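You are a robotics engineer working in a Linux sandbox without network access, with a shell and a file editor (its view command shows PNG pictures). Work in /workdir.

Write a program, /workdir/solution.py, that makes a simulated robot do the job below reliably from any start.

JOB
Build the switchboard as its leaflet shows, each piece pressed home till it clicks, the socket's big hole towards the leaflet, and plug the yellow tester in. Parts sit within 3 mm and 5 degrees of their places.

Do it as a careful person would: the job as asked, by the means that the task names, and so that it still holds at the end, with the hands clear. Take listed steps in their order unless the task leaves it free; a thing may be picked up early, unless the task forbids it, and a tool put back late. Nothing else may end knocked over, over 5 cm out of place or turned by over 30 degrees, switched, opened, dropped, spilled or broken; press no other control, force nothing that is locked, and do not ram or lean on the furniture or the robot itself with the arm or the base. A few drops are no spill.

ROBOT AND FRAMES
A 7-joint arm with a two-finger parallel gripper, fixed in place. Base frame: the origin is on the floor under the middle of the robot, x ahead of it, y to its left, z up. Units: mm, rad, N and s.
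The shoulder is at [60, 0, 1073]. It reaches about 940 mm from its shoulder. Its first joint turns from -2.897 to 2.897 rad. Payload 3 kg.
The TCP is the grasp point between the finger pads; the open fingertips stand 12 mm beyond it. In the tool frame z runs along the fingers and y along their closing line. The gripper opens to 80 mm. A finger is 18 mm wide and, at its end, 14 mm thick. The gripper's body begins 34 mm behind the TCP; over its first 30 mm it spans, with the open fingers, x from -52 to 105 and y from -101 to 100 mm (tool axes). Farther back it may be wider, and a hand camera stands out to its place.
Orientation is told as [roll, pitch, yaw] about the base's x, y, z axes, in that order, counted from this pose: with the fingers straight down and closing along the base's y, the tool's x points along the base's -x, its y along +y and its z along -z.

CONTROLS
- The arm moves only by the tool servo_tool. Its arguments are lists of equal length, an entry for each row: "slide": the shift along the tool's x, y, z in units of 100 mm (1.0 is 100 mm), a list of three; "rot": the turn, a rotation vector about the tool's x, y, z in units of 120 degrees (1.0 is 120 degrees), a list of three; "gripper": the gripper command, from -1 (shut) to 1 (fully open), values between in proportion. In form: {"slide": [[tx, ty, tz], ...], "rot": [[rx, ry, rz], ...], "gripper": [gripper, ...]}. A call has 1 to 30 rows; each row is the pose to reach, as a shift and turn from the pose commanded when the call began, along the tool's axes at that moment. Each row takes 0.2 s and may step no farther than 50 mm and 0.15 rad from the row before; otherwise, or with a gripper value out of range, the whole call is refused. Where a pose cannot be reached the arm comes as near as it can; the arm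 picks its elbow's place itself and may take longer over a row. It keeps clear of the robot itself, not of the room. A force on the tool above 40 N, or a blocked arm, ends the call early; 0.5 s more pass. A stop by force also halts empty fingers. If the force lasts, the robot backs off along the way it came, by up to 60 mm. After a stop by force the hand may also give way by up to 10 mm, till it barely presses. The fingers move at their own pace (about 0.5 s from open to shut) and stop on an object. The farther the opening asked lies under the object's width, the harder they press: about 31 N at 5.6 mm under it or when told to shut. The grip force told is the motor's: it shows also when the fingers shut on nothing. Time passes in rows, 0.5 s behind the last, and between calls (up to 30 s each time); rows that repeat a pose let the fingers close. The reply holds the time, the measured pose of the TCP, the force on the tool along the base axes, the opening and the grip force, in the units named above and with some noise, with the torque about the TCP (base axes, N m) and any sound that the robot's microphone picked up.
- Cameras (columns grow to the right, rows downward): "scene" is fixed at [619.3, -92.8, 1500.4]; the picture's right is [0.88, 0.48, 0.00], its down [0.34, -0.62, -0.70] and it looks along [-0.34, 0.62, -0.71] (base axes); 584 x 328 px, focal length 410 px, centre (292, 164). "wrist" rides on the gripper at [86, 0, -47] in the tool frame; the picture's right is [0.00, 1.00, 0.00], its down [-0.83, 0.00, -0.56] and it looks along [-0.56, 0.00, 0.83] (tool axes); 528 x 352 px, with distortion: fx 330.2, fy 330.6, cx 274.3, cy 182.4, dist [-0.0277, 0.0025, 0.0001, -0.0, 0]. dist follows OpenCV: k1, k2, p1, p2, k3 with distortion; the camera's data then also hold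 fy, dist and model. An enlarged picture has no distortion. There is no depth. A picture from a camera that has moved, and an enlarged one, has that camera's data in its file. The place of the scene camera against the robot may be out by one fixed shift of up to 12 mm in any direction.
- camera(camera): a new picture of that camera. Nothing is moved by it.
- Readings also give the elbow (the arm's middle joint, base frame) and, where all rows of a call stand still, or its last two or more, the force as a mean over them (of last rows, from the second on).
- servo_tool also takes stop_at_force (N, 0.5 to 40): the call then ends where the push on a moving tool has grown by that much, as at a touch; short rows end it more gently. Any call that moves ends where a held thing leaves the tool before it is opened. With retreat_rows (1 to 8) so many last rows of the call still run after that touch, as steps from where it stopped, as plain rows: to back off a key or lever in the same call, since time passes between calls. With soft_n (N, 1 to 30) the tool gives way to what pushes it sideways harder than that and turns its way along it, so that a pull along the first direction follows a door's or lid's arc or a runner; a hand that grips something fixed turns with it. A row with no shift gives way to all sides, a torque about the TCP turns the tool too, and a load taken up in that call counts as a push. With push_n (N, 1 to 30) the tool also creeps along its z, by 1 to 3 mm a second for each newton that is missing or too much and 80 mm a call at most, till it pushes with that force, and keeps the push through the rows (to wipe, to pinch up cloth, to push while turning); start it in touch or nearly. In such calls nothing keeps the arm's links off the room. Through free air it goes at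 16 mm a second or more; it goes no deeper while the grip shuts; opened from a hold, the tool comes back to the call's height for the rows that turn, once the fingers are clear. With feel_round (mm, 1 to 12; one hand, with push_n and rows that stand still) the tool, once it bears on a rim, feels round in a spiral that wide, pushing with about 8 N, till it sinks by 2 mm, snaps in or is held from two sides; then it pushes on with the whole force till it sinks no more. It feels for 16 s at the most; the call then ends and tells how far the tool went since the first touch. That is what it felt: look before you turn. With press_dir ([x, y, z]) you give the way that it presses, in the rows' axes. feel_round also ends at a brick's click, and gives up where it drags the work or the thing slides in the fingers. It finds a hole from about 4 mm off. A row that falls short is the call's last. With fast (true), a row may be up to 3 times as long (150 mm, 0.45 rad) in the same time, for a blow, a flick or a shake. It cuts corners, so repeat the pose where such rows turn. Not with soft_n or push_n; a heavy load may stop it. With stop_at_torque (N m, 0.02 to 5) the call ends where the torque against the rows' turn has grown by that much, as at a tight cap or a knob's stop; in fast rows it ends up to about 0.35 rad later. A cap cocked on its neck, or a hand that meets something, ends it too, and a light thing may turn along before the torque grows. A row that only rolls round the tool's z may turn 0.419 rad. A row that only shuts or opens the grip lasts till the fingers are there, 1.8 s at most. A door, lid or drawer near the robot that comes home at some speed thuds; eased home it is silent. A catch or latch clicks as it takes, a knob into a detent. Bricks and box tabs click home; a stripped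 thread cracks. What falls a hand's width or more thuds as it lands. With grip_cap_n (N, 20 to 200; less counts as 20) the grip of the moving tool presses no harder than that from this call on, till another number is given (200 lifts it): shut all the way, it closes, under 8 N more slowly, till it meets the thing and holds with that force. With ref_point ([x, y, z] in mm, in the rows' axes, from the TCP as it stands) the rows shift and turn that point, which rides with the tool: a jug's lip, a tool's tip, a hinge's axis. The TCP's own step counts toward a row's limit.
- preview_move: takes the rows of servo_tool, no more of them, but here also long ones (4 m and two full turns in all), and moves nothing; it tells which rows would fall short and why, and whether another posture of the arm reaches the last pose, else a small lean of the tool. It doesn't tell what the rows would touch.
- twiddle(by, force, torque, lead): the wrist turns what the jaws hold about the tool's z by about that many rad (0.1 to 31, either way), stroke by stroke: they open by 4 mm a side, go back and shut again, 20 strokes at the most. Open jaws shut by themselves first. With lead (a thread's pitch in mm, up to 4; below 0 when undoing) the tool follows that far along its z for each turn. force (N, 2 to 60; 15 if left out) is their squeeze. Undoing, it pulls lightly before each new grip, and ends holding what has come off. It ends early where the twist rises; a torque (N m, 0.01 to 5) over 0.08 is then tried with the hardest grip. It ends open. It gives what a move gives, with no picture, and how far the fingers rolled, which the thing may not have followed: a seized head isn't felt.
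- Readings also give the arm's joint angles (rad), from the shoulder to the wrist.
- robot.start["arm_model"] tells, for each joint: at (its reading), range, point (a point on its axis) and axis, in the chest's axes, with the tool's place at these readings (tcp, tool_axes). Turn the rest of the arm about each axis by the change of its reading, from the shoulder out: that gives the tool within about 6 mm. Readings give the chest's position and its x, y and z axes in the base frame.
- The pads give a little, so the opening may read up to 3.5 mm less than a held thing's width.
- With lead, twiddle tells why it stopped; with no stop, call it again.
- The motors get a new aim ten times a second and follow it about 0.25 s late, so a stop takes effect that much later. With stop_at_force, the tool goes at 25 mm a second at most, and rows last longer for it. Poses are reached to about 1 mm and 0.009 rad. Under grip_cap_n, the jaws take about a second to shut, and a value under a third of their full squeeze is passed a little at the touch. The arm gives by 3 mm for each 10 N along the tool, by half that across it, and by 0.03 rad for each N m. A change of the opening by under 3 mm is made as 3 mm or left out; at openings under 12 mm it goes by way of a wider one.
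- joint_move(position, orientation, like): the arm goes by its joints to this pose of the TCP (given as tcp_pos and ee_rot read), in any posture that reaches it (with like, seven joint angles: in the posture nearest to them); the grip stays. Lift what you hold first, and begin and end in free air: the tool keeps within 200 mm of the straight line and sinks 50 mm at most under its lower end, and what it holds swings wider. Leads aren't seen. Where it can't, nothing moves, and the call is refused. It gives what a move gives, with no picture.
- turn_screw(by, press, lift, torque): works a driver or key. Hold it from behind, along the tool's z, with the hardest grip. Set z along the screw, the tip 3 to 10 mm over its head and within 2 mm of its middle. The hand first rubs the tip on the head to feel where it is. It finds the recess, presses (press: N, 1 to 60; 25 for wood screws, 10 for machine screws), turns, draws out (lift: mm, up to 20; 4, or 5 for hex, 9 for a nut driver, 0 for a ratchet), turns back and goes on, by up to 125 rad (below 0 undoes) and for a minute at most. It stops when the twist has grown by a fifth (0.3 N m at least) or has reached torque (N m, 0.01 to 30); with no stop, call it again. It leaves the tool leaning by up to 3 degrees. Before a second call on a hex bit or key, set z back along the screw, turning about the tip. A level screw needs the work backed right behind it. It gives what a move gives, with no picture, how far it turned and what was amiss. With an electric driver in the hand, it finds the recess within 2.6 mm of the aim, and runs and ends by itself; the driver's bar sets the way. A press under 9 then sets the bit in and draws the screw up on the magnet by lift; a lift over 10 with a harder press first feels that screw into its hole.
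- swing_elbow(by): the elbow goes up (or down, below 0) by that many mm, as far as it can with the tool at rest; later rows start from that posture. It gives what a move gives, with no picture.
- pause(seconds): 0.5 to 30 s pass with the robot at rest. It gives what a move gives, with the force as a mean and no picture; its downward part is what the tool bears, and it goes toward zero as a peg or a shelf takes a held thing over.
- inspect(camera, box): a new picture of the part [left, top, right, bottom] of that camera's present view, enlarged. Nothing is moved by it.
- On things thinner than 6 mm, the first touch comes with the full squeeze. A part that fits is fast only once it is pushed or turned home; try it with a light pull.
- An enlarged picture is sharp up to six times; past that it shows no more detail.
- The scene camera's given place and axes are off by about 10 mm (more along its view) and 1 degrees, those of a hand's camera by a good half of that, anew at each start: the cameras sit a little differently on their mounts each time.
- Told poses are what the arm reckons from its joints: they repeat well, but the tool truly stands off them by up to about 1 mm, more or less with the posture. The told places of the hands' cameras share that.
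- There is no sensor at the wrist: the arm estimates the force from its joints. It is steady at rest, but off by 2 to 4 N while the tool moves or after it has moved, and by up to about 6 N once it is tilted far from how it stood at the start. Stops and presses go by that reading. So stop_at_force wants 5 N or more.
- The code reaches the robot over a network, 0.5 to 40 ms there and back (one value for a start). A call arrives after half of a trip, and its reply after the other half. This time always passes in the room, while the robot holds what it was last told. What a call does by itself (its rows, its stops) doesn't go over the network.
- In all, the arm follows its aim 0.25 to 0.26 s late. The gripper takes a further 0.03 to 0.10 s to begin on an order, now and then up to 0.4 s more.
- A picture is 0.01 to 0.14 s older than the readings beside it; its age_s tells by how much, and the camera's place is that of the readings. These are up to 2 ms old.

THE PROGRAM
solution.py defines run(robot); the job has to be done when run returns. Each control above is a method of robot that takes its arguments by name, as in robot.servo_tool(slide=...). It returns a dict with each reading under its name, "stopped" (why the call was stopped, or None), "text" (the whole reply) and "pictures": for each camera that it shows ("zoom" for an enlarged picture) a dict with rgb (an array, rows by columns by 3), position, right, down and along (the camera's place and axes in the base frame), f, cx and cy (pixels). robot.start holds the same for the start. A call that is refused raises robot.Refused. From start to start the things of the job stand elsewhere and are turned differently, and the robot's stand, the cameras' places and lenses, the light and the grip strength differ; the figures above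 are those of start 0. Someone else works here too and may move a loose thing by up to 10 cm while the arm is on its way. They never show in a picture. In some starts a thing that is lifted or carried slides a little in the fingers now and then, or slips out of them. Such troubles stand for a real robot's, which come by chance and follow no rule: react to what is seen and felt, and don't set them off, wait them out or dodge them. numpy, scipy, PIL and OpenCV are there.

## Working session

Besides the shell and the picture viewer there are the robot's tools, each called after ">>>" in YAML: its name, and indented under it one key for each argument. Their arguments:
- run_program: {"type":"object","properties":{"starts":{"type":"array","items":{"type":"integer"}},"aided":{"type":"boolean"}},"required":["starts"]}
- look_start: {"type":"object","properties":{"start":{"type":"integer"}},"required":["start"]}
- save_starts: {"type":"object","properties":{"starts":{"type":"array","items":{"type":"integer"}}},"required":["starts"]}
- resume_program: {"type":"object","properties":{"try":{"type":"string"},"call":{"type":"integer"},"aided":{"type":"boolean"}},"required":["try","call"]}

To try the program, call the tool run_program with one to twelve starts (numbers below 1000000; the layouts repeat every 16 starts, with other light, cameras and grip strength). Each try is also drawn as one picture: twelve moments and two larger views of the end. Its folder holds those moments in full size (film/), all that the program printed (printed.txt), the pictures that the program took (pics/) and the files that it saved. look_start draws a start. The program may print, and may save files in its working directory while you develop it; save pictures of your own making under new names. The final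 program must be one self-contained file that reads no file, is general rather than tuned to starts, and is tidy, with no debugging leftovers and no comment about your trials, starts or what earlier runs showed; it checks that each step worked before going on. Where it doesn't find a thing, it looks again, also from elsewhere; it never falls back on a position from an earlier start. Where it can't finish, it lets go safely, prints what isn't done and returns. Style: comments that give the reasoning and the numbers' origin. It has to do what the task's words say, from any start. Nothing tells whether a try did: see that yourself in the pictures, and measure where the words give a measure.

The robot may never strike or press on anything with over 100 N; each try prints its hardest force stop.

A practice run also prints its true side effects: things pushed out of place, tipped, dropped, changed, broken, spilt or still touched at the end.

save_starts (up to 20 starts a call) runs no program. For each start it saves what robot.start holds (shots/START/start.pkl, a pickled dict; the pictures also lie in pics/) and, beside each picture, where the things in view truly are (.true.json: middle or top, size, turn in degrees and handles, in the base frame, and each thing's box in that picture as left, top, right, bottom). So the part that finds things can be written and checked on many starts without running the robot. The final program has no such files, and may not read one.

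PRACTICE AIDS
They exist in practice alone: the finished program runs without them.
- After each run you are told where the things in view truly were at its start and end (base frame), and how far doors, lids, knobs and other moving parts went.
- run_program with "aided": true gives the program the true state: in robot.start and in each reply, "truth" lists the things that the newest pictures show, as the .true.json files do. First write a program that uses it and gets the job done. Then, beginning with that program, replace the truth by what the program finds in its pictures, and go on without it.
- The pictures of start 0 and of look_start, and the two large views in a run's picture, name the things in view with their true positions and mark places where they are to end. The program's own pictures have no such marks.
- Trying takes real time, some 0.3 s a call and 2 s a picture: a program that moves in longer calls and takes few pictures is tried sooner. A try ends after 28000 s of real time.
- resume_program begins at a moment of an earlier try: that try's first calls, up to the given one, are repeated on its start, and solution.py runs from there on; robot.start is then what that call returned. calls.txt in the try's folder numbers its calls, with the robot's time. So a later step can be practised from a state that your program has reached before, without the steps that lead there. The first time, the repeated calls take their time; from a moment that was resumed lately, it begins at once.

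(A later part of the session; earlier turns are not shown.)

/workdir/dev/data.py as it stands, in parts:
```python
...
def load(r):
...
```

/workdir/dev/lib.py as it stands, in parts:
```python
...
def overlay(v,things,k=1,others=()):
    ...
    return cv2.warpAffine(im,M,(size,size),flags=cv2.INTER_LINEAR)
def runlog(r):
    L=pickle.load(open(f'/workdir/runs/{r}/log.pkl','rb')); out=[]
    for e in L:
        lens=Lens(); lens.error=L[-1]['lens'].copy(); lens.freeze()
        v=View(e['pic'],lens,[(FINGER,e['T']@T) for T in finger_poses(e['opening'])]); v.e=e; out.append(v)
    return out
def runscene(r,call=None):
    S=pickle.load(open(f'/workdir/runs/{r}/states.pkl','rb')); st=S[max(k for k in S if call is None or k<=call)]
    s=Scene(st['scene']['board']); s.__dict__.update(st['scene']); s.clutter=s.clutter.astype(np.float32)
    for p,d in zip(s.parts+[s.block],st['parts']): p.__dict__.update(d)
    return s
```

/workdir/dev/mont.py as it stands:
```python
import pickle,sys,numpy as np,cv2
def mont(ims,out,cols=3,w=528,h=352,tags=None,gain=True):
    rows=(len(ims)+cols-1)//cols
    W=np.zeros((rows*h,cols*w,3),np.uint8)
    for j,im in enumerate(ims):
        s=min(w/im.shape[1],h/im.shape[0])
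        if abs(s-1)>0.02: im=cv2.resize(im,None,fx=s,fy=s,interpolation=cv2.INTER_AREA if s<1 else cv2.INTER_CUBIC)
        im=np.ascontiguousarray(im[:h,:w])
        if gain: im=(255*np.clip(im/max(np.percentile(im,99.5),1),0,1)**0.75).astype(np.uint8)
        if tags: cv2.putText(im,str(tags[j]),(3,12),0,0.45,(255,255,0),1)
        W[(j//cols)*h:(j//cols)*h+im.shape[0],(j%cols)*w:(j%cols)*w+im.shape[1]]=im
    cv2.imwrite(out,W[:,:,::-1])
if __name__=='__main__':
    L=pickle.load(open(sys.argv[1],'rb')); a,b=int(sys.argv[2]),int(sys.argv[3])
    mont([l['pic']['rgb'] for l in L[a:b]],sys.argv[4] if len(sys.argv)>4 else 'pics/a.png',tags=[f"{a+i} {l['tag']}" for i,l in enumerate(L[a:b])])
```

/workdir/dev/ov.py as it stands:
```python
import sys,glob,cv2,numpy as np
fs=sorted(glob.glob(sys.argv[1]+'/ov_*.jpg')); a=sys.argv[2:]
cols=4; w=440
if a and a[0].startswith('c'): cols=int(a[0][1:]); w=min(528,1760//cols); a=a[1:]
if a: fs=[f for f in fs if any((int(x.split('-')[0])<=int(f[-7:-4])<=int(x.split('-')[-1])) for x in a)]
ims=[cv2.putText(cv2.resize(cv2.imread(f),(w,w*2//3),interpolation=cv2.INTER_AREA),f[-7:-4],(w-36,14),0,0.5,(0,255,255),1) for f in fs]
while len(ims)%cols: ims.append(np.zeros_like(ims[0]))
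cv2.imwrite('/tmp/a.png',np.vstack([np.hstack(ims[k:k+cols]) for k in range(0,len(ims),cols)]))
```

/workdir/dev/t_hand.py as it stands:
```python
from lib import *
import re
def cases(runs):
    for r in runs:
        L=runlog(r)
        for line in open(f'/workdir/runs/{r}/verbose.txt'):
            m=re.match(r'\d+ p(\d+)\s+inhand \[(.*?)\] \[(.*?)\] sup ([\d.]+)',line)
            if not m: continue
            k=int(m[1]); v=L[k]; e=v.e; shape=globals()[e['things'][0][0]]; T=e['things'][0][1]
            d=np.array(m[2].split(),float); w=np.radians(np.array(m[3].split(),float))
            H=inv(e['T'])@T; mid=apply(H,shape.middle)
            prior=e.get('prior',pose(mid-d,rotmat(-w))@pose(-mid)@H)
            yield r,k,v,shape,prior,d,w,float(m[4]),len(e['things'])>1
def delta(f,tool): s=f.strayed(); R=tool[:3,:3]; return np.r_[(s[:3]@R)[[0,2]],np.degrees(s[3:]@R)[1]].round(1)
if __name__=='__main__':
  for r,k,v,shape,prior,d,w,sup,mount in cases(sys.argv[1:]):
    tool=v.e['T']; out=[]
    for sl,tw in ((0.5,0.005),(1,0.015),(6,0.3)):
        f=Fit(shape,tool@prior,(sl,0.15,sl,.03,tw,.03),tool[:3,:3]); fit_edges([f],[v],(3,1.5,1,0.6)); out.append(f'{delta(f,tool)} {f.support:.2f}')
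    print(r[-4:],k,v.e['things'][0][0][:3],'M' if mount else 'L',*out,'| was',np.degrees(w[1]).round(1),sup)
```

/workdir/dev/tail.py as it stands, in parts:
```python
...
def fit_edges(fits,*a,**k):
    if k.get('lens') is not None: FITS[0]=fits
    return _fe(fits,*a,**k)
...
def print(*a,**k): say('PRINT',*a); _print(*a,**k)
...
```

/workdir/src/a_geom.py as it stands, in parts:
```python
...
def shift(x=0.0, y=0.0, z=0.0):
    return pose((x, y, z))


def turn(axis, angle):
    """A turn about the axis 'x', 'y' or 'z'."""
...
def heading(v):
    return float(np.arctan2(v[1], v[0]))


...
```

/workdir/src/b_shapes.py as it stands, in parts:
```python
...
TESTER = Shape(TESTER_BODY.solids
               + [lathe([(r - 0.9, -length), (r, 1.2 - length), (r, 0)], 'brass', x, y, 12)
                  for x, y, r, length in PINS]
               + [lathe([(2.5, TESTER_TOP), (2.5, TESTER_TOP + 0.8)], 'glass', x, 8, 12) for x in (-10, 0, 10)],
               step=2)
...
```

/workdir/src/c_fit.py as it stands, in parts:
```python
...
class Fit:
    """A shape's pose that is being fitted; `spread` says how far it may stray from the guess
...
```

```bash
cd /workdir; cat > dev/t_hand2.py <<'E'
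from t_hand import *
runs=sys.argv[1:]
for r in runs:
  S=runscene(r)
  for r,k,v,shape,prior,d,w,sup,mount in cases([r]):
    if 'confirm' != runlog.cache[r][k-1].e.get('tag'): continue
    tool=v.e['T']
    rolls, play = ((0, -0.2, 0.2), 0.1) if shape is TESTER else ((0,), 0.03)
    def fitted(guess, slide, twist):
        fit = Fit(shape, guess, (slide, 0.15, slide, play, twist, play), tool[:3, :3]); fit_edges([fit], [v], (3, 1.5, 1, 0.6)); fit.guess=tool@prior; return fit
    f=fitted(tool@prior,1,0.015)
    s=f'{r[-2:]} p{k} {v.e["things"][0][0][:3]} {"M" if mount else "L"} tight {delta(f,tool)} {f.support:.2f}x{f.shown:.0f}'
    if f.support<0.62 or np.abs(d).max()>1.5:
        slides = (0, -4, 4, -10, 10)
        c=[fitted(tool @ shift(x, 0, z) @ turn('y', angle) @ prior @ turn('z', roll), 4, 0.12) for x, z, angle, roll in itertools.product(slides, slides, (0, -0.15, 0.15, -0.4, 0.4), rolls)]
        g=max(c,key=lambda f:f.shown*(f.support-0.3)); s+=f' | wide {delta(g,tool)} {g.support:.2f}x{g.shown:.0f} | was {d} {np.degrees(w).round()} {sup}'
    print(s,flush=True)
E
python - <<'E'
import re
s=open('/workdir/dev/lib.py').read()
s=s.replace("def runlog(r):\n","def runlog(r):\n    if r not in runlog.cache: runlog.cache.clear(); runlog.cache[r]=runlog0(r)\n    return runlog.cache[r]\nrunlog.cache={}\ndef runlog0(r):\n")
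open('/workdir/dev/lib.py','w').write(s)
E
cd dev; (python t_hand2.py 018_start33 018_start34 018_start36 > /tmp/p1.txt 2>&1 &); python t_hand2.py 018_start37 018_start39 018_start40 > /tmp/p2.txt 2>&1; sleep 5; cat /tmp/p1.txt /tmp/p2.txt
```

```text
33 p59 GRI M tight [-0.1  0.1 -0.2] 0.88x692
33 p61 SWI L tight [-0.3  0.2 -0. ] 0.68x145
33 p63 SWI M tight [ 0.9  1.9 -0.5] 0.63x326 | wide [-0.2  2.8  0.3] 0.68x326 | was [0.5 0.  1.6] [-0. -0.  0.] 0.64
33 p92 TES L tight [0.5 1.1 0.1] 0.64x149
33 p94 LAM L tight [-0.3  0.7 -0. ] 0.70x258
33 p96 SOC L tight [ 0.5  0.9 -0.6] 0.51x219 | wide [-0.6  1.  -2.5] 0.76x219 | was [-0.6 -0.1  0.9] [-1. -3. -1.] 0.84
34 p13 TES L tight [-0.1  0.7 -0.2] 0.79x160
34 p15 GRI M tight [-0.3 -0.3 -0.4] 0.81x960
34 p17 SWI L tight [-0.1 -0.9 -0.1] 0.52x271 | wide [ 0.4 -0.9  3.7] 0.58x273 | was [ 0.2 -0.  -0.7] [-0. -0.  0.] 0.56
34 p23 SWI L tight [-0.2 -0.2 -0.2] 0.43x345 | wide [ 0.5 -0.4  2.7] 0.68x341 | was [ 0.4  0.1 -0.4] [1. 3. 1.] 0.78
34 p25 SWI M tight [-0.4 -1.   0.1] 0.48x335 | wide [ 2.4 -2.5  1.4] 0.63x337 | was [-0.5 -0.  -0.5] [-0.  0. -0.] 0.67
34 p27 SWI L tight [ 0.3  0.1 -0. ] 0.57x133 | wide [ 5.3  0.9 17.6] 0.51x200 | was [0.  0.  0.2] [ 0. -0.  1.] 0.66
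34 p29 SWI M tight [ 1.3  0.4 -0.7] 0.59x332 | wide [ 1.9 -0.1 -1.3] 0.63x328 | was [ 0.3 -0.   0.9] [-0. -0. -0.] 0.67
34 p31 BEL L tight [-1.5 -0.2  0.6] 0.47x271 | wide [-3.7  1.2 -1.3] 0.59x302 | was [-1.3 -0.   0. ] [ 0.  0. -0.] 0.6
34 p33 BEL L tight [-0.5  0.2 -0.3] 0.63x313
34 p35 BEL M tight [ 0.9 -0.6  0.4] 0.62x369
34 p37 BRE L tight [ 0.2 -0.1  0.1] 0.87x126
34 p39 BRE M tight [-0.3 -0.3 -0.2] 0.51x306 | wide [-2.5  1.5  2.4] 0.58x341 | was [ 0.1 -0.  -0.4] [-0. -0. -0.] 0.73
34 p41 LAM L tight [ 0.2  0.3 -0.1] 0.66x133
34 p43 LAM M tight [-0.7 -0.  -0.3] 0.58x310 | wide [ 1.6 -1.2  1.6] 0.60x312 | was [-0.2 -0.  -0.2] [ 0. -1. -0.] 0.7
34 p55 POW M tight [ 0.3 -0.4  0.6] 0.48x351 | wide [ 3.1 -3.3  0.9] 0.67x339 | was [ 3.2  0.  -3.4] [ 0.  1. -0.] 0.68
34 p67 SOC M tight [0.1 0.2 0.2] 0.82x287
34 p79 COV M tight [-0.2  0.3 -0.4] 0.76x302
34 p81 TES L tight [0.4 0.6 0.2] 0.60x187 | wide [-0.7  1.5  1.8] 0.66x191 | was [ 0.2 -0.   0.4] [ 1.  0. -2.] 0.66
34 p86 TES L tight [-0.1  0.7 -0.1] 0.55x283 | wide [-1.   1.8 -1.9] 0.58x304 | was [ 0.  -0.   0.5] [-0. -0. -2.] 0.68
34 p91 TES L tight [ 0.3  0.3 -0.3] 0.67x196
34 p96 TES M tight [-0.3 -0.7 -0.1] 0.58x300 | wide [-2.2  0.7  0. ] 0.69x290 | was [-0.2 -0.  -0.5] [ 6. -0.  6.] 0.81
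36 p13 GRI M tight [ 0.5  0.3 -0.5] 0.79x834
36 p19 SWI L tight [0.  0.1 0.1] 0.54x311 | wide [-0.2  1.1  4. ] 0.60x315 | was [0.  0.  0.1] [ 0.  0. -0.] 0.54
36 p21 SWI L tight [0.6 0.3 0.1] 0.54x139 | wide [  3.9  -4.1 -10.3] 0.57x215 | was [-14.6  -0.  -16.8] [ -1. -22.   0.] 0.86
36 p32 SWI M tight [ 0.2 -0.1  0.1] 0.50x302 | wide [ 2.5 -2.4 -1.4] 0.67x294 | was [ 2.6 -0.  -2.3] [-0. -1. -0.] 0.67
36 p34 SWI L tight [0.7 0.6 0.3] 0.70x220
36 p36 SWI L tight [-0.   0.3 -0.2] 0.68x202
36 p38 SWI M tight [ 0.4 -1.3  0. ] 0.61x290 | wide [ 1.2 -2.  -0.6] 0.63x292 | was [-0.4  0.  -0. ] [0. 0. 0.] 0.67
36 p40 BEL L tight [-0.4 -0.8  0.3] 0.78x202
36 p42 BEL L tight [-0. -0.  0.] 0.55x214 | wide [ -1.1  -1.9 -13.1] 0.78x214 | was [-1.1  0.  -1.9] [  0. -13.   0.] 0.79
36 p48 BEL L tight [-0.6 -0.5  0. ] 0.71x152
36 p50 BEL M tight [-0.1  0.1 -0.1] 0.54x278 | wide [ 1.7 -1.6 -1.1] 0.61x282 | was [-0.1  0.   0.1] [ 0. -0. -0.] 0.71
36 p56 BRE L tight [-0.1 -0.  -0. ] 0.80x120
36 p58 BRE M tight [ 0.  -0.6 -0.1] 0.57x262 | wide [ 0.5 -1.3  1.2] 0.64x305 | was [-0.2  0.  -0.1] [0. 0. 0.] 0.69
36 p60 LAM L tight [ 0.3  0.5 -0.1] 0.73x137
36 p62 LAM M tight [-0.2  0.1 -0.3] 0.61x281 | wide [-2.6  2.5  1.3] 0.60x358 | was [ 0.1  0.  -0.1] [-0. -0.  0.] 0.79
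36 p64 POW L tight [-0.1 -0.2  0. ] 0.64x117
36 p66 POW M tight [ 0.4 -0.5  0.6] 0.49x322 | wide [ 3.  -3.1 -1.7] 0.71x294 | was [ 3.2 -0.  -3. ] [-1. -2. -1.] 0.7
36 p68 SOC L tight [-0.2 -0.1 -0. ] 0.82x248
36 p70 SOC M tight [0.3 0.4 0.1] 0.73x287
36 p72 COV M tight [-0.6 -1.   0.1] 0.80x272
36 p74 TES M tight [ 0.1  0.8 -0.4] 0.74x227
37 p13 BEL L tight [-0.4 -1.3 -0. ] 0.75x202
37 p15 GRI M tight [-0.1  0.7 -1. ] 0.54x921 | wide [-0.8  1.3 -1.6] 0.57x930 | was [ 0.6 -0.   0.2] [ 0. -1.  0.] 0.82
37 p17 SWI L tight [-0.5  0.6 -0.1] 0.59x333 | wide [-1.2  0.5 -2.9] 0.66x333 | was [-0.4 -0.   0.5] [-0. -0. -1.] 0.74
37 p19 SWI M tight [-0.2 -0.7  0. ] 0.69x314
37 p21 SWI L tight [ 0.2 -0.9  0.5] 0.59x239 | wide [-0.2  0.3  3.6] 0.60x261 | was [ 0.2 -0.  -0.6] [-0.  0. -0.] 0.59
37 p23 SWI M tight [-0.  -0.3  0. ] 0.61x334 | wide [ 1.6 -2.1 -0.5] 0.63x324 | was [-0.1 -0.   0.4] [ 0.  0. -0.] 0.65
37 p25 BEL L tight [ 0.3  0.3 -0. ] 0.54x156 | wide [ 1.7  5.1 22.9] 0.59x192 | was [ 0.3 -0.   0.1] [-0.  0. -0.] 0.55
37 p27 BEL M tight [-0.2 -1.2  0.1] 0.71x325
37 p29 BRE L tight [-0.5 -0.6  0.1] 0.51x130 | wide [-4.3  2.7 -0.3] 0.57x210 | was [-0.3 -0.  -0.4] [-0.  0. -0.] 0.54
37 p31 BRE M tight [-0.6 -0.6 -0.2] 0.58x258 | wide [-2.   0.6  2.4] 0.64x300 | was [-0.3 -0.   0. ] [-0. -0.  0.] 0.72
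37 p33 LAM L tight [-0.3 -0.2 -0.1] 0.70x133
37 p35 LAM M tight [ 0.5  0.  -0.5] 0.70x316
37 p37 POW L tight [-0.   0.2 -0.1] 0.43x127 | wide [-3.1  3.7  4.4] 0.61x166 | was [-14.5  -0.  -16.7] [  1. -23.  -1.] 0.84
37 p51 POW M tight [ 1.  -0.2  0.3] 0.67x346
37 p59 SOC L tight [-0.1  0.4  0.3] 0.79x287
37 p61 SOC M tight [-0.4 -0.4 -0.1] 0.67x292
37 p63 COV M tight [-0.5 -0.3  0.2] 0.54x311 | wide [-0.9 -2.8 -1.9] 0.68x305 | was [-0.6 -0.1 -0.1] [ 0. -1. -0.] 0.77
37 p65 TES M tight [ 0.5  0.7 -0.4] 0.46x241 | wide [ 3.3 -1.8 -1.3] 0.62x240 | was [ 3.3 -0.1 -1.5] [ -1.  -1. -12.] 0.63
37 p78 TES L tight [0.2 0.1 0.1] 0.48x259 | wide [-1.6  1.6  1.1] 0.52x268 | was [ 0.5 -0.  -0.1] [2. 0. 1.] 0.7
37 p83 TES M tight [-0.3 -0.3  0.1] 0.76x250
37 p96 TES M tight [ 0.1  0.2 -0.2] 0.66x295
39 p16 GRI M tight [-0.6  0.2 -0.4] 0.55x701 | wide [-1.5  0.3 -2.1] 0.57x686 | was [ 10.7  -0.  -11.7] [-0. 23. -0.] 0.72
39 p32 GRI M tight [-0.2  0.3 -0.1] 0.74x665
39 p34 SWI L tight [ 0.2 -0.2  0.2] 0.70x274
39 p36 SWI L tight [ 0.  -0.3 -0. ] 0.69x121
39 p38 SWI M tight [ 0.  -0.9 -0. ] 0.60x318 | wide [-2.3  1.4  0.3] 0.66x312 | was [-0.2  0.  -0.3] [-0.  0.  0.] 0.73
39 p40 SWI L tight [ 0.3  0.4 -0.1] 0.39x133 | wide [ 5.  -4.9 -8.5] 0.59x134 | was [ 3.5  0.  -3. ] [ 0. -5.  1.] 0.57
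39 p42 SWI L tight [-0.1 -0.2  0. ] 0.49x105 | wide [-3.9  7.2 18.8] 0.52x188 | was [-2.8 -0.   0.2] [ 0. -8.  0.] 0.65
39 p53 SWI L tight [-0.1 -0.1  0. ] 0.48x107 | wide [-1.2  5.4 18.9] 0.53x181 | was [-0.2  0.  -0. ] [ 0. -0.  0.] 0.64
39 p64 SWI M tight [0.2 0.1 0.3] 0.70x320
39 p66 BEL L tight [-0.2 -0.1 -0.1] 0.75x171
39 p68 BEL M tight [-0.5 -0.1 -0.1] 0.78x288
39 p70 BRE L tight [-0.4 -0.1  0.1] 0.62x214 | wide [ 2.7 -3.8 -3.4] 0.68x212 | was [-0.1  0.  -0.3] [ 1. -0.  0.] 0.75
39 p72 BRE L tight [-0.1  0.1 -0. ] 0.81x128
39 p74 BRE M tight [ 0.3 -0.3  0.8] 0.64x261
39 p76 LAM L tight [-0.1 -0.6  0.1] 0.81x119
39 p78 LAM M tight [-0.6 -0.   0. ] 0.80x266
39 p80 POW L tight [-0.4 -0.3  0.1] 0.63x107
39 p82 POW M tight [-0.5  0.   0.6] 0.71x320
39 p87 SOC L tight [-0.1  0.   0.4] 0.89x279
39 p89 SOC M tight [0.4 0.7 0.7] 0.80x242
39 p91 COV M tight [ 0.1 -0.1  0.2] 0.70x318
39 p111 COV M tight [ 0.2  0.1 -0.3] 0.82x288
39 p113 TES L tight [-0.1  0.5 -0. ] 0.79x263
39 p118 TES M tight [-0.7 -0.   0. ] 0.71x254
40 p13 BEL L tight [ 0.2  0.3 -0. ] 0.53x187 | wide [ 0.9  1.8 -1.3] 0.68x220 | was [0.1 0.  0.2] [ 0.  0. -0.] 0.54
40 p15 GRI M tight [-0.   0.6  0. ] 0.84x776
40 p17 SWI L tight [0.7 0.5 0.1] 0.71x339
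40 p19 SWI M tight [0.1 0.1 0.4] 0.60x345 | wide [0.1 0.4 1.9] 0.66x392 | was [-0.2  0.  -0.1] [0. 0. 1.] 0.59
40 p21 SWI L tight [ 0.5 -0.5  0.2] 0.74x255
40 p23 SWI M tight [ 0.6 -0.4  0. ] 0.54x345 | wide [ 2.1 -1.9 -1.1] 0.71x349 | was [ 2.   0.1 -2.1] [ 0. -1.  0.] 0.71
40 p25 BEL M tight [-0.1  0.6 -0.1] 0.58x329 | wide [ 1.6 -0.5  1.4] 0.65x329 | was [-0.4  0.   0.1] [-0. -0.  0.] 0.71
40 p27 BRE L tight [ 0.5  0.4 -0.1] 0.46x376 | wide [-2.3  2.7  1.1] 0.58x382 | was [-0.   0.   0.4] [-0. -0.  0.] 0.6
40 p29 BRE L tight [-0.  -0.1  0. ] 0.66x122
40 p31 BRE M tight [ 0.3 -0.1  0.4] 0.60x303 | wide [-2.   1.2  1.4] 0.68x343 | was [-0.4  0.  -0. ] [ 0. -0. -0.] 0.61
40 p33 LAM L tight [-0.5 -0.1  0. ] 0.58x292 | wide [-4.1  3.6  2.1] 0.59x313 | was [-0.4  0.  -0.2] [ 0. -0.  0.] 0.7
40 p35 LAM L tight [ 0.5  0.6 -0.2] 0.77x145
40 p37 LAM M tight [ 0.5  1.6 -0.1] 0.58x316 | wide [ 0.2  1.9 -0.1] 0.60x316 | was [0.3 0.  1. ] [ 0. -0. -0.] 0.75
40 p39 POW L tight [-0.2 -0.3 -0.6] 0.61x336 | wide [-8.9  8.6  2.1] 0.61x381 | was [-0.1 -0.  -0.2] [ 1. -1. -1.] 0.64
40 p41 POW L tight [ 0.   0.1 -0. ] 0.18x188 | wide [ 2.8  8.6 13.3] 0.67x292 | was [-10.9   0.  -10.6] [-0. -1.  0.] 0.71
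40 p47 POW M tight [ 0.3 -0.2 -0.4] 0.41x345 | wide [ 3.4 -2.2 -0.2] 0.70x354 | was [ 3.3  0.1 -2.3] [-0. -0.  0.] 0.7
40 p59 SOC M tight [-0.2  0.1 -0.1] 0.22x284 | wide [1.  4.8 0.8] 0.72x357 | was [1.2 0.1 4.6] [0. 1. 0.] 0.84
40 p61 COV M tight [-0.9  0.6 -0.5] 0.66x374
40 p63 TES L tight [ 0.8  0.1 -0. ] 0.71x361
40 p68 TES M tight [0.1 0.1 0.1] 0.59x303 | wide [0.  0.1 0. ] 0.74x309 | was [0.  0.  0.4] [-2.  0. -1.] 0.81
```

```bash
cd /workdir; grep -E "^[0-9]+ p(39|4[0-9]) " runs/018_start36/verbose.txt | cut -c1-130;  grep -E "^[0-9]+ p(4[0-7]) " runs/018_start40/verbose.txt | cut -c1-130; dev/e <<'E'
from t_hand import *
ims=[]
for r,ks in (('018_start36',(42,66)),('018_start40',(41,47,33,31))):
  for r,k,v,shape,prior,d,w,sup,mount in cases([r]):
    if k in ks: ims.append(overlay(v,[(shape,v.e['T']@prior)]))
cv2.imwrite('/tmp/a.png',np.vstack([np.hstack(ims[:3]),np.hstack(ims[3:])])[...,::-1])
E
```

```text
275 p39  confirm 1.3mm 0.2d sup 0.73 share 0.78 
282 p39  w 32.9
282 p39 LAY [ 150. -134.   10.]
284 p40  inhand [-0.3  0.  -0.5] [-0.   0.3  0.7] sup 0.77
290 p40 --- state
290 p40 PICK bell button [ 165. -125.   11.] tilt 86 y w45 l40 d16 o59
294 p41  confirm 1.6mm 1.2d sup 0.76 share 0.78 
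301 p41  w 44.3
301 p41 LAY [ 165. -121.    2.]
310 p42  inhand [-1.1  0.  -1.9] [  0.2 -13.    0.2] sup 0.79
314 p42  feel short [-0.4 -0.4  3.8] STOP
316 p42 --- state
316 p42 PICK bell button [ 165. -122.   17.] tilt 0 y w45 l0 d6.5 o59
319 p43  confirm 0.0mm 0.0d sup 0.27 share -0.90 NO
331 p46  examine bell button [ 165. -142.   11.] tilt 86 10.0mm 85.9d
331 p46  w 59.2
331 p46 --- state
331 p46 PICK bell button [ 165. -142.   11.] tilt 86 y w45 l-14 d19 o59
335 p47  confirm 1.0mm 0.5d sup 0.83 share 0.87 
342 p47  w 44.3
342 p47 LAY [ 168. -127.    2.]
346 p48  inhand [-0.4 -0.  -0.3] [ 0.1 -0.1 -0.1] sup 0.72
352 p48 --- state
352 p48 PICK bell button [ 169. -128.   17.] tilt 0 y w45 l0 d6.5 o59
357 p49  confirm 1.0mm 0.2d sup 0.77 share 0.84 
364 p49  w 44.0
364 p49 MOUNT
400 p40  confirm 1.3mm 1.1d sup 0.78 share 0.89 
407 p40  w 44.1
407 p40 LAY [ -47. -188.    2.]
411 p41  inhand [-10.9   0.  -10.6] [-0.5 -0.9  0.4] sup 0.71
417 p41 --- state
417 p41 PICK power switch [ -48. -188.   17.] tilt 0 y w45 l0 d6.5 o59
422 p42  confirm 0.0mm 0.0d sup 0.27 share -0.90 NO
435 p45  examine power switch [ -25. -164.   15.] tilt 0 33.0mm 175.0d
435 p45  w 59.1
435 p45 --- state
435 p45 PICK power switch [ -25. -164.   15.] tilt 0 y w45 l0 d6.5 o59
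441 p46  confirm 0.6mm 0.6d sup 0.75 share 0.90 
448 p46  w 43.9
448 p46 MOUNT
456 p47  inhand [ 3.3  0.1 -2.3] [-0.  -0.1  0. ] sup 0.70 [ 0.  -0.3 -0.2] 0.77
460 p47  feel short [ 0.3 -0.2 24.9] STOP
461 p47  HEARD  snap
461 p47  STOPPED stopped in row 8: it sank and bears again, or is held from two sides; the commanded pose is now the measured one
462 p47  press ['feel_round'] [  1.1  -1.6 -21.5] z 19.6 clicks 7
464 p47 --- state
464 p47 PICK socket [  59. -188.   15.] tilt 1 y w45 l0 d6.5 o59
```

View /tmp/a.png

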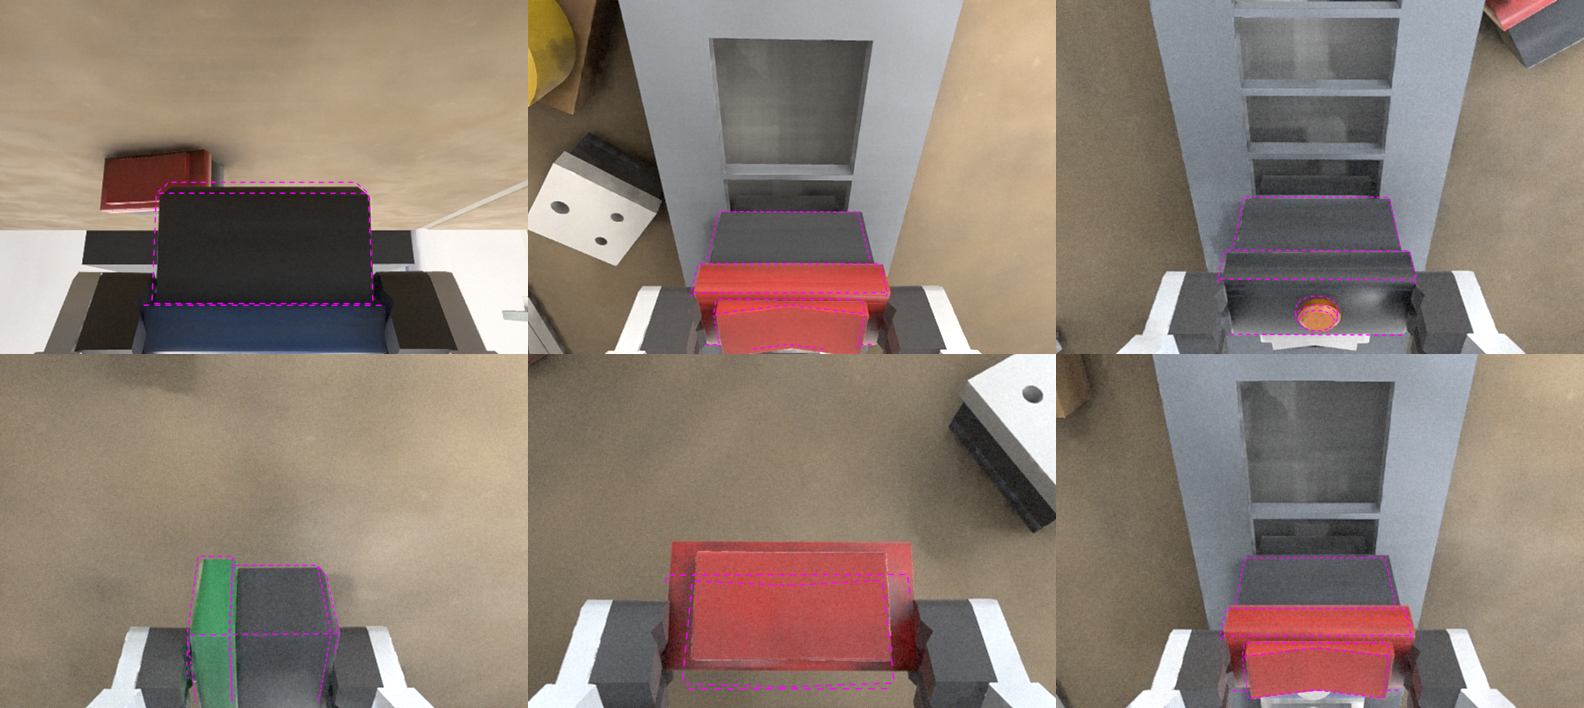

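```bash
cd /workdir; grep -E "^[0-9]+ p(6[2-5]|7[7-9]|8[0-5]|9[4-6]) " runs/018_start37/verbose.txt | cut -c1-130; python dev/ov.py runs/018_start37 c3 64-65 82-85 96
```

```text
551 p62  confirm 1.6mm 2.3d sup 0.68 share 0.65 
558 p62  w 21.8
558 p62 MOUNT
571 p63  inhand [-0.6 -0.1 -0.1] [ 0.3 -0.6 -0.1] sup 0.77 [0.2 0.4 0.3] 0.62
575 p63  feel short [ 0.1 -0.3  2.1] STOP
577 p63 PRESS cover
584 p63  HEARD  snap
585 p63  press [] [ 0.1 -0.2 -1.1] z 27.0 clicks 9
586 p63 --- state
586 p63 PICK tester [82. 75. 26.] tilt 6 x w42 l7 d16 o56
595 p64  confirm 2.2mm 2.6d sup 0.79 share 0.80 
602 p64  w 41.9
602 p64 MOUNT
613 p65  inhand [ 3.3 -0.1 -1.5] [ -0.6  -1.3 -12.3] sup 0.63 [0.3 0.1 0.4] 0.62
617 p65  feel short [ 0.5 -0.9 27.1] STOP
619 p65  press ['feel_round'] [ 2.6  2.1 -0.8] z 59.9 clicks 9
690 p77  confirm 1.6mm 0.6d sup 0.66 share 0.91 
697 p77  w 41.9
697 p77 LAY [ 139. -186.   27.]
702 p78  inhand [ 0.5 -0.  -0.1] [1.5 0.3 1.3] sup 0.70
706 p78  feel short [0.1 0.3 4.4] STOP
708 p78 --- state
720 p81  examine tester [ 141. -187.   25.] tilt 90 3.5mm 5.8d
720 p81 --- state
720 p81 PICK tester [ 141. -187.   25.] tilt 90 y w42 l50 d14 o56
724 p82  confirm 2.5mm 0.5d sup 0.58 share 0.92 
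731 p82  w 42.0
731 p82 MOUNT
740 p83  inhand [-0.1 -0.  -0. ] [-1.   0.  -0.3] sup 0.76 [-0.7 -1.2  0.2] 0.29
744 p83  feel short [ 0.3  1.5 22.5] STOP
745 p83  STOPPED stopped in row 8: it sank and bears again, or is held from two sides; the commanded pose is now the measured one
746 p83  press ['feel_round'] [ 2.7  2.9 -5.3] z 48.4 clicks 9
751 p84  inhand [ 0.1 -0.   0.3] [-0.1 -0.2 -0. ] sup 0.77 [-0.2 -0.5  0.5] 0.31
755 p84  feel short [-0.8  1.5 17.5] STOP
756 p84  STOPPED stopped in row 8: it sank and bears again, or is held from two sides; the commanded pose is now the measured one
757 p84  press ['feel_round'] [ 2.4  0.4 -0.2] z 49.1 clicks 9
762 p85  inhand [ 0.1 -0.   0.5] [ 0.2 -0.3  0.1] sup 0.71 [ 0.2 -0.8  0.7] 0.37
766 p85  feel short [-0.7  1.2 16.8] STOP
767 p85  STOPPED stopped in row 8: it sank and bears again, or is held from two sides; the commanded pose is now the measured one
768 p85  press ['feel_round'] [ 1.5  1.9 -0.3] z 49.0 clicks 9
769 p85 PRINT Looking again: the tester does not go in
769 p85 BACKOUT
773 p85  feel short [-0.4 -0.4  5.3] STOP
807 p94  examine tester [ 128. -187.   22.] tilt 89 1.4mm 5.2d
807 p94 MAP missing []
807 p94 --- state
807 p94 PICK tester [ 128. -187.   22.] tilt 89 y w42 l46 d14 o56
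811 p95  confirm 1.1mm 2.1d sup 0.63 share 0.94 
818 p95  w 41.9
818 p95 MOUNT
827 p96  inhand [ 0.  -0.   0.3] [ 1.7 -0.2  0.7] sup 0.66 [ 0.6 -0.1  0.1] 0.32
831 p96  feel short [ 0.4  0.2 23.6] STOP
832 p96  HEARD  snap
832 p96  STOPPED stopped in row 8: it sank and bears again, or is held from two sides; the commanded pose is now the measured one
833 p96  press ['feel_round'] [ -1.7   0.5 -20.7] z 34.7 clicks 10
835 p96 PRESS tester
845 p96  press [] [ 0.8  0.4 -0.3] z 56.8 clicks 10
846 p96 BACKOUT
847 p96 PRINT The switchboard is built.
847 p96 peak MB 467 cpu 221
```

View /tmp/a.png

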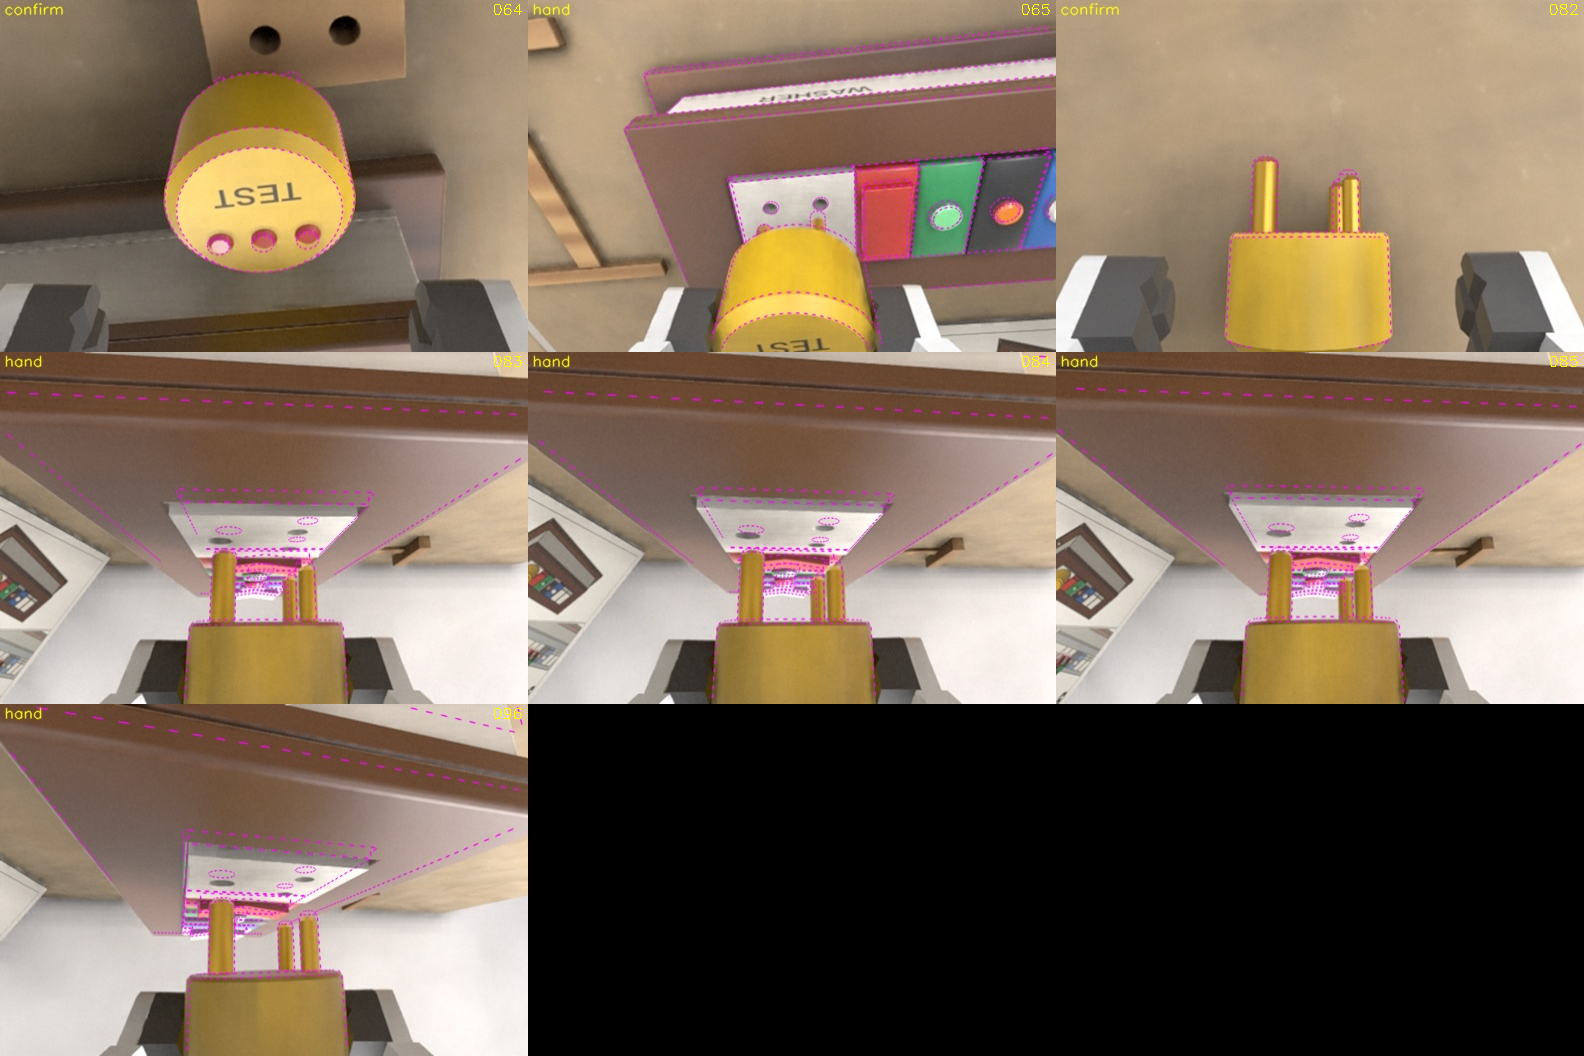

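```bash
cd /workdir; for r in runs/017_start46 runs/018_start3[4679] runs/018_start40; do echo $r; grep -A5 "PRESS" $r/verbose.txt | grep -E "PRESS|press" | tr '\n' ';' | sed 's/[0-9]* p[0-9]* //g'; echo; grep -E "press \[.(soft|feel)" $r/verbose.txt | awk '{printf "%s ", $(NF-2)}'; echo;  done; dev/e <<'E'
from lib import *
for r in '017_start46 018_start33 018_start34 018_start36 018_start37 018_start39 018_start40'.split():
    S=runscene(r); print(r,S.board[:3,3].round(1),np.degrees(heading(S.board[:3,0])).round(2), S.board[2,:3].round(4), runlog(r)[-1].lens.error.round(3))
E
grep -o "'name': '[a-z -]*box[a-z -]*'[^}]*" -r shots/37/pics/*.true.json | head -2; python - <<'E'
import json,glob
for f in glob.glob('/workdir/shots/37/pics/*.true.json'):
    print([(t['name'],t.get('centre'),t.get('foot_top_z')) for t in json.load(open(f))['things']])
E
```

```text
runs/017_start46
PRESS cover; press [] [-0.2  0.1 -1.2] z 25.2 clicks 9;PRESS tester; press [] [ 0.3  0.  -0.3] z 55.4 clicks 10;
12.9 21.0 21.6 19.6 19.5 20.5 20.8 20.3 34.5 
runs/018_start34
PRESS cover; press [] [ 0.1 -0.1 -1.3] z 24.9 clicks 9;PRESS tester; press [] [ 0.5  0.  -0.2] z 55.0 clicks 10;
12.1 20.2 20.5 20.0 19.0 18.9 19.1 20.6 44.8 31.1 
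runs/018_start36
PRESS cover; press [] [-0.4 -0.2 -1.4] z 24.8 clicks 9;PRESS tester; press [] [ 0.3  0.  -0.1] z 55.1 clicks 10;
12.7 20.2 19.9 19.1 19.0 19.1 20.3 20.4 38.4 
runs/018_start37
PRESS cover; press [] [ 0.1 -0.2 -1.1] z 27.0 clicks 9;PRESS tester; press [] [ 0.8  0.4 -0.3] z 56.8 clicks 10;
14.1 20.5 21.5 20.3 20.2 20.4 21.1 21.3 59.9 59.7 59.4 48.4 49.1 49.0 34.7 
runs/018_start39
PRESS cover; press [] [ 0.3  0.  -0.1] z 32.9 clicks 8;PRESS cover; press [] [ 0.2  0.1 -0.2] z 32.7 clicks 8;PRESS cover; press [] [-0.3  0.  -1.5] z 26.0 clicks 9;PRESS tester; press [] [ 0.2 -0.4 -0.6] z 56.0 clicks 10;
16.5 15.1 13.0 14.5 19.8 19.7 20.1 19.2 19.6 20.0 20.6 33.4 
runs/018_start40
PRESS grid; press [] [ 0.4  0.3 -1.1] z 17.3 clicks 1;PRESS cover; press [] [ 0.1  0.4 -1.4] z 23.7 clicks 9;PRESS tester; press [] [ 0.6  0.3 -0.1] z 54.3 clicks 10;
13.6 20.0 20.0 19.8 20.4 20.6 19.6 23.3 32.1 
017_start46 [669.6 195.8 770.3] -89.9 [-0.001  0.002  1.   ] [-3.953  1.305 -5.687 -0.005 -0.     0.005  0.002]
018_start33 [671.   94.  771.1] -90.03 [-0.     0.002  1.   ] [ 0.143 -4.862  2.176  0.006 -0.003 -0.002 -0.004]
018_start34 [720.6 144.8 769.4] -89.91 [-0.     0.002  1.   ] [-1.392 -3.871 -3.884 -0.008  0.012  0.005  0.001]
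018_start36 [669.3 195.  770.1] -89.97 [0.001 0.002 1.   ] [-1.19   2.714  5.234 -0.002  0.005 -0.001 -0.   ]
018_start37 [477.2 610.8 768.2] -44.89 [0.001 0.003 1.   ] [0.448 3.245 1.428 0.01  0.012 0.007 0.004]
018_start39 [670.3 295.4 769.8] -89.91 [-0.001  0.002  1.   ] [ 5.224 -0.361 11.667 -0.004 -0.001 -0.009 -0.001]
018_start40 [718.8 295.4 771.7] -89.9 [-0.003 -0.001  1.   ] [-1.58  -0.745 -8.096  0.006  0.003 -0.    -0.006]
[('module grid', [253.0, 676.0, 737.0], [734.0, 740.0]), ('light switch', [341.0, 469.0, 731.0], [719.0, 743.0]), ('circuit breaker', [462.0, 365.0, 731.0], [719.0, 743.0]), ('pilot lamp module', [393.0, 540.0, 731.0], [719.0, 743.0]), ('power switch', [417.0, 429.0, 731.0], [719.0, 743.0]), ('three-pin module', [556.0, 667.0, 735.0], [720.0, 751.0]), ('cover plate', [633.0, 456.0, 732.0], [726.0, 738.0]), ('socket tester', [588.0, 607.0, 745.0], [719.0, 771.0]), ('plunger', [774.0, 152.0, 739.0], [724.0, 754.0]), ('valve body', [729.0, 277.0, 740.0], [720.0, 760.0]), ('plunger', [803.0, 124.0, 739.0], [724.0, 754.0]), ('red terminal cap', [834.0, 92.0, 738.0], [725.0, 752.0]), ('small parts board', [834.0, 92.0, 727.0], [720.0, 734.0])]
[('module grid', [253.0, 676.0, 737.0], [734.0, 740.0]), ('light switch', [341.0, 469.0, 731.0], [719.0, 743.0]), ('circuit breaker', [462.0, 365.0, 731.0], [719.0, 743.0]), ('pilot lamp module', [393.0, 540.0, 731.0], [719.0, 743.0]), ('power switch', [417.0, 429.0, 731.0], [719.0, 743.0]), ('three-pin module', [556.0, 667.0, 735.0], [720.0, 751.0]), ('cover plate', [633.0, 456.0, 732.0], [726.0, 738.0]), ('socket tester', [588.0, 607.0, 745.0], [719.0, 771.0]), ('plunger', [774.0, 152.0, 739.0], [724.0, 754.0]), ('valve body', [729.0, 277.0, 740.0], [720.0, 760.0]), ('plunger', [803.0, 124.0, 739.0], [724.0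, 754.0]), ('red terminal cap', [834.0, 92.0, 738.0], [725.0, 752.0]), ('small parts board', [834.0, 92.0, 727.0], [720.0, 734.0])]
```

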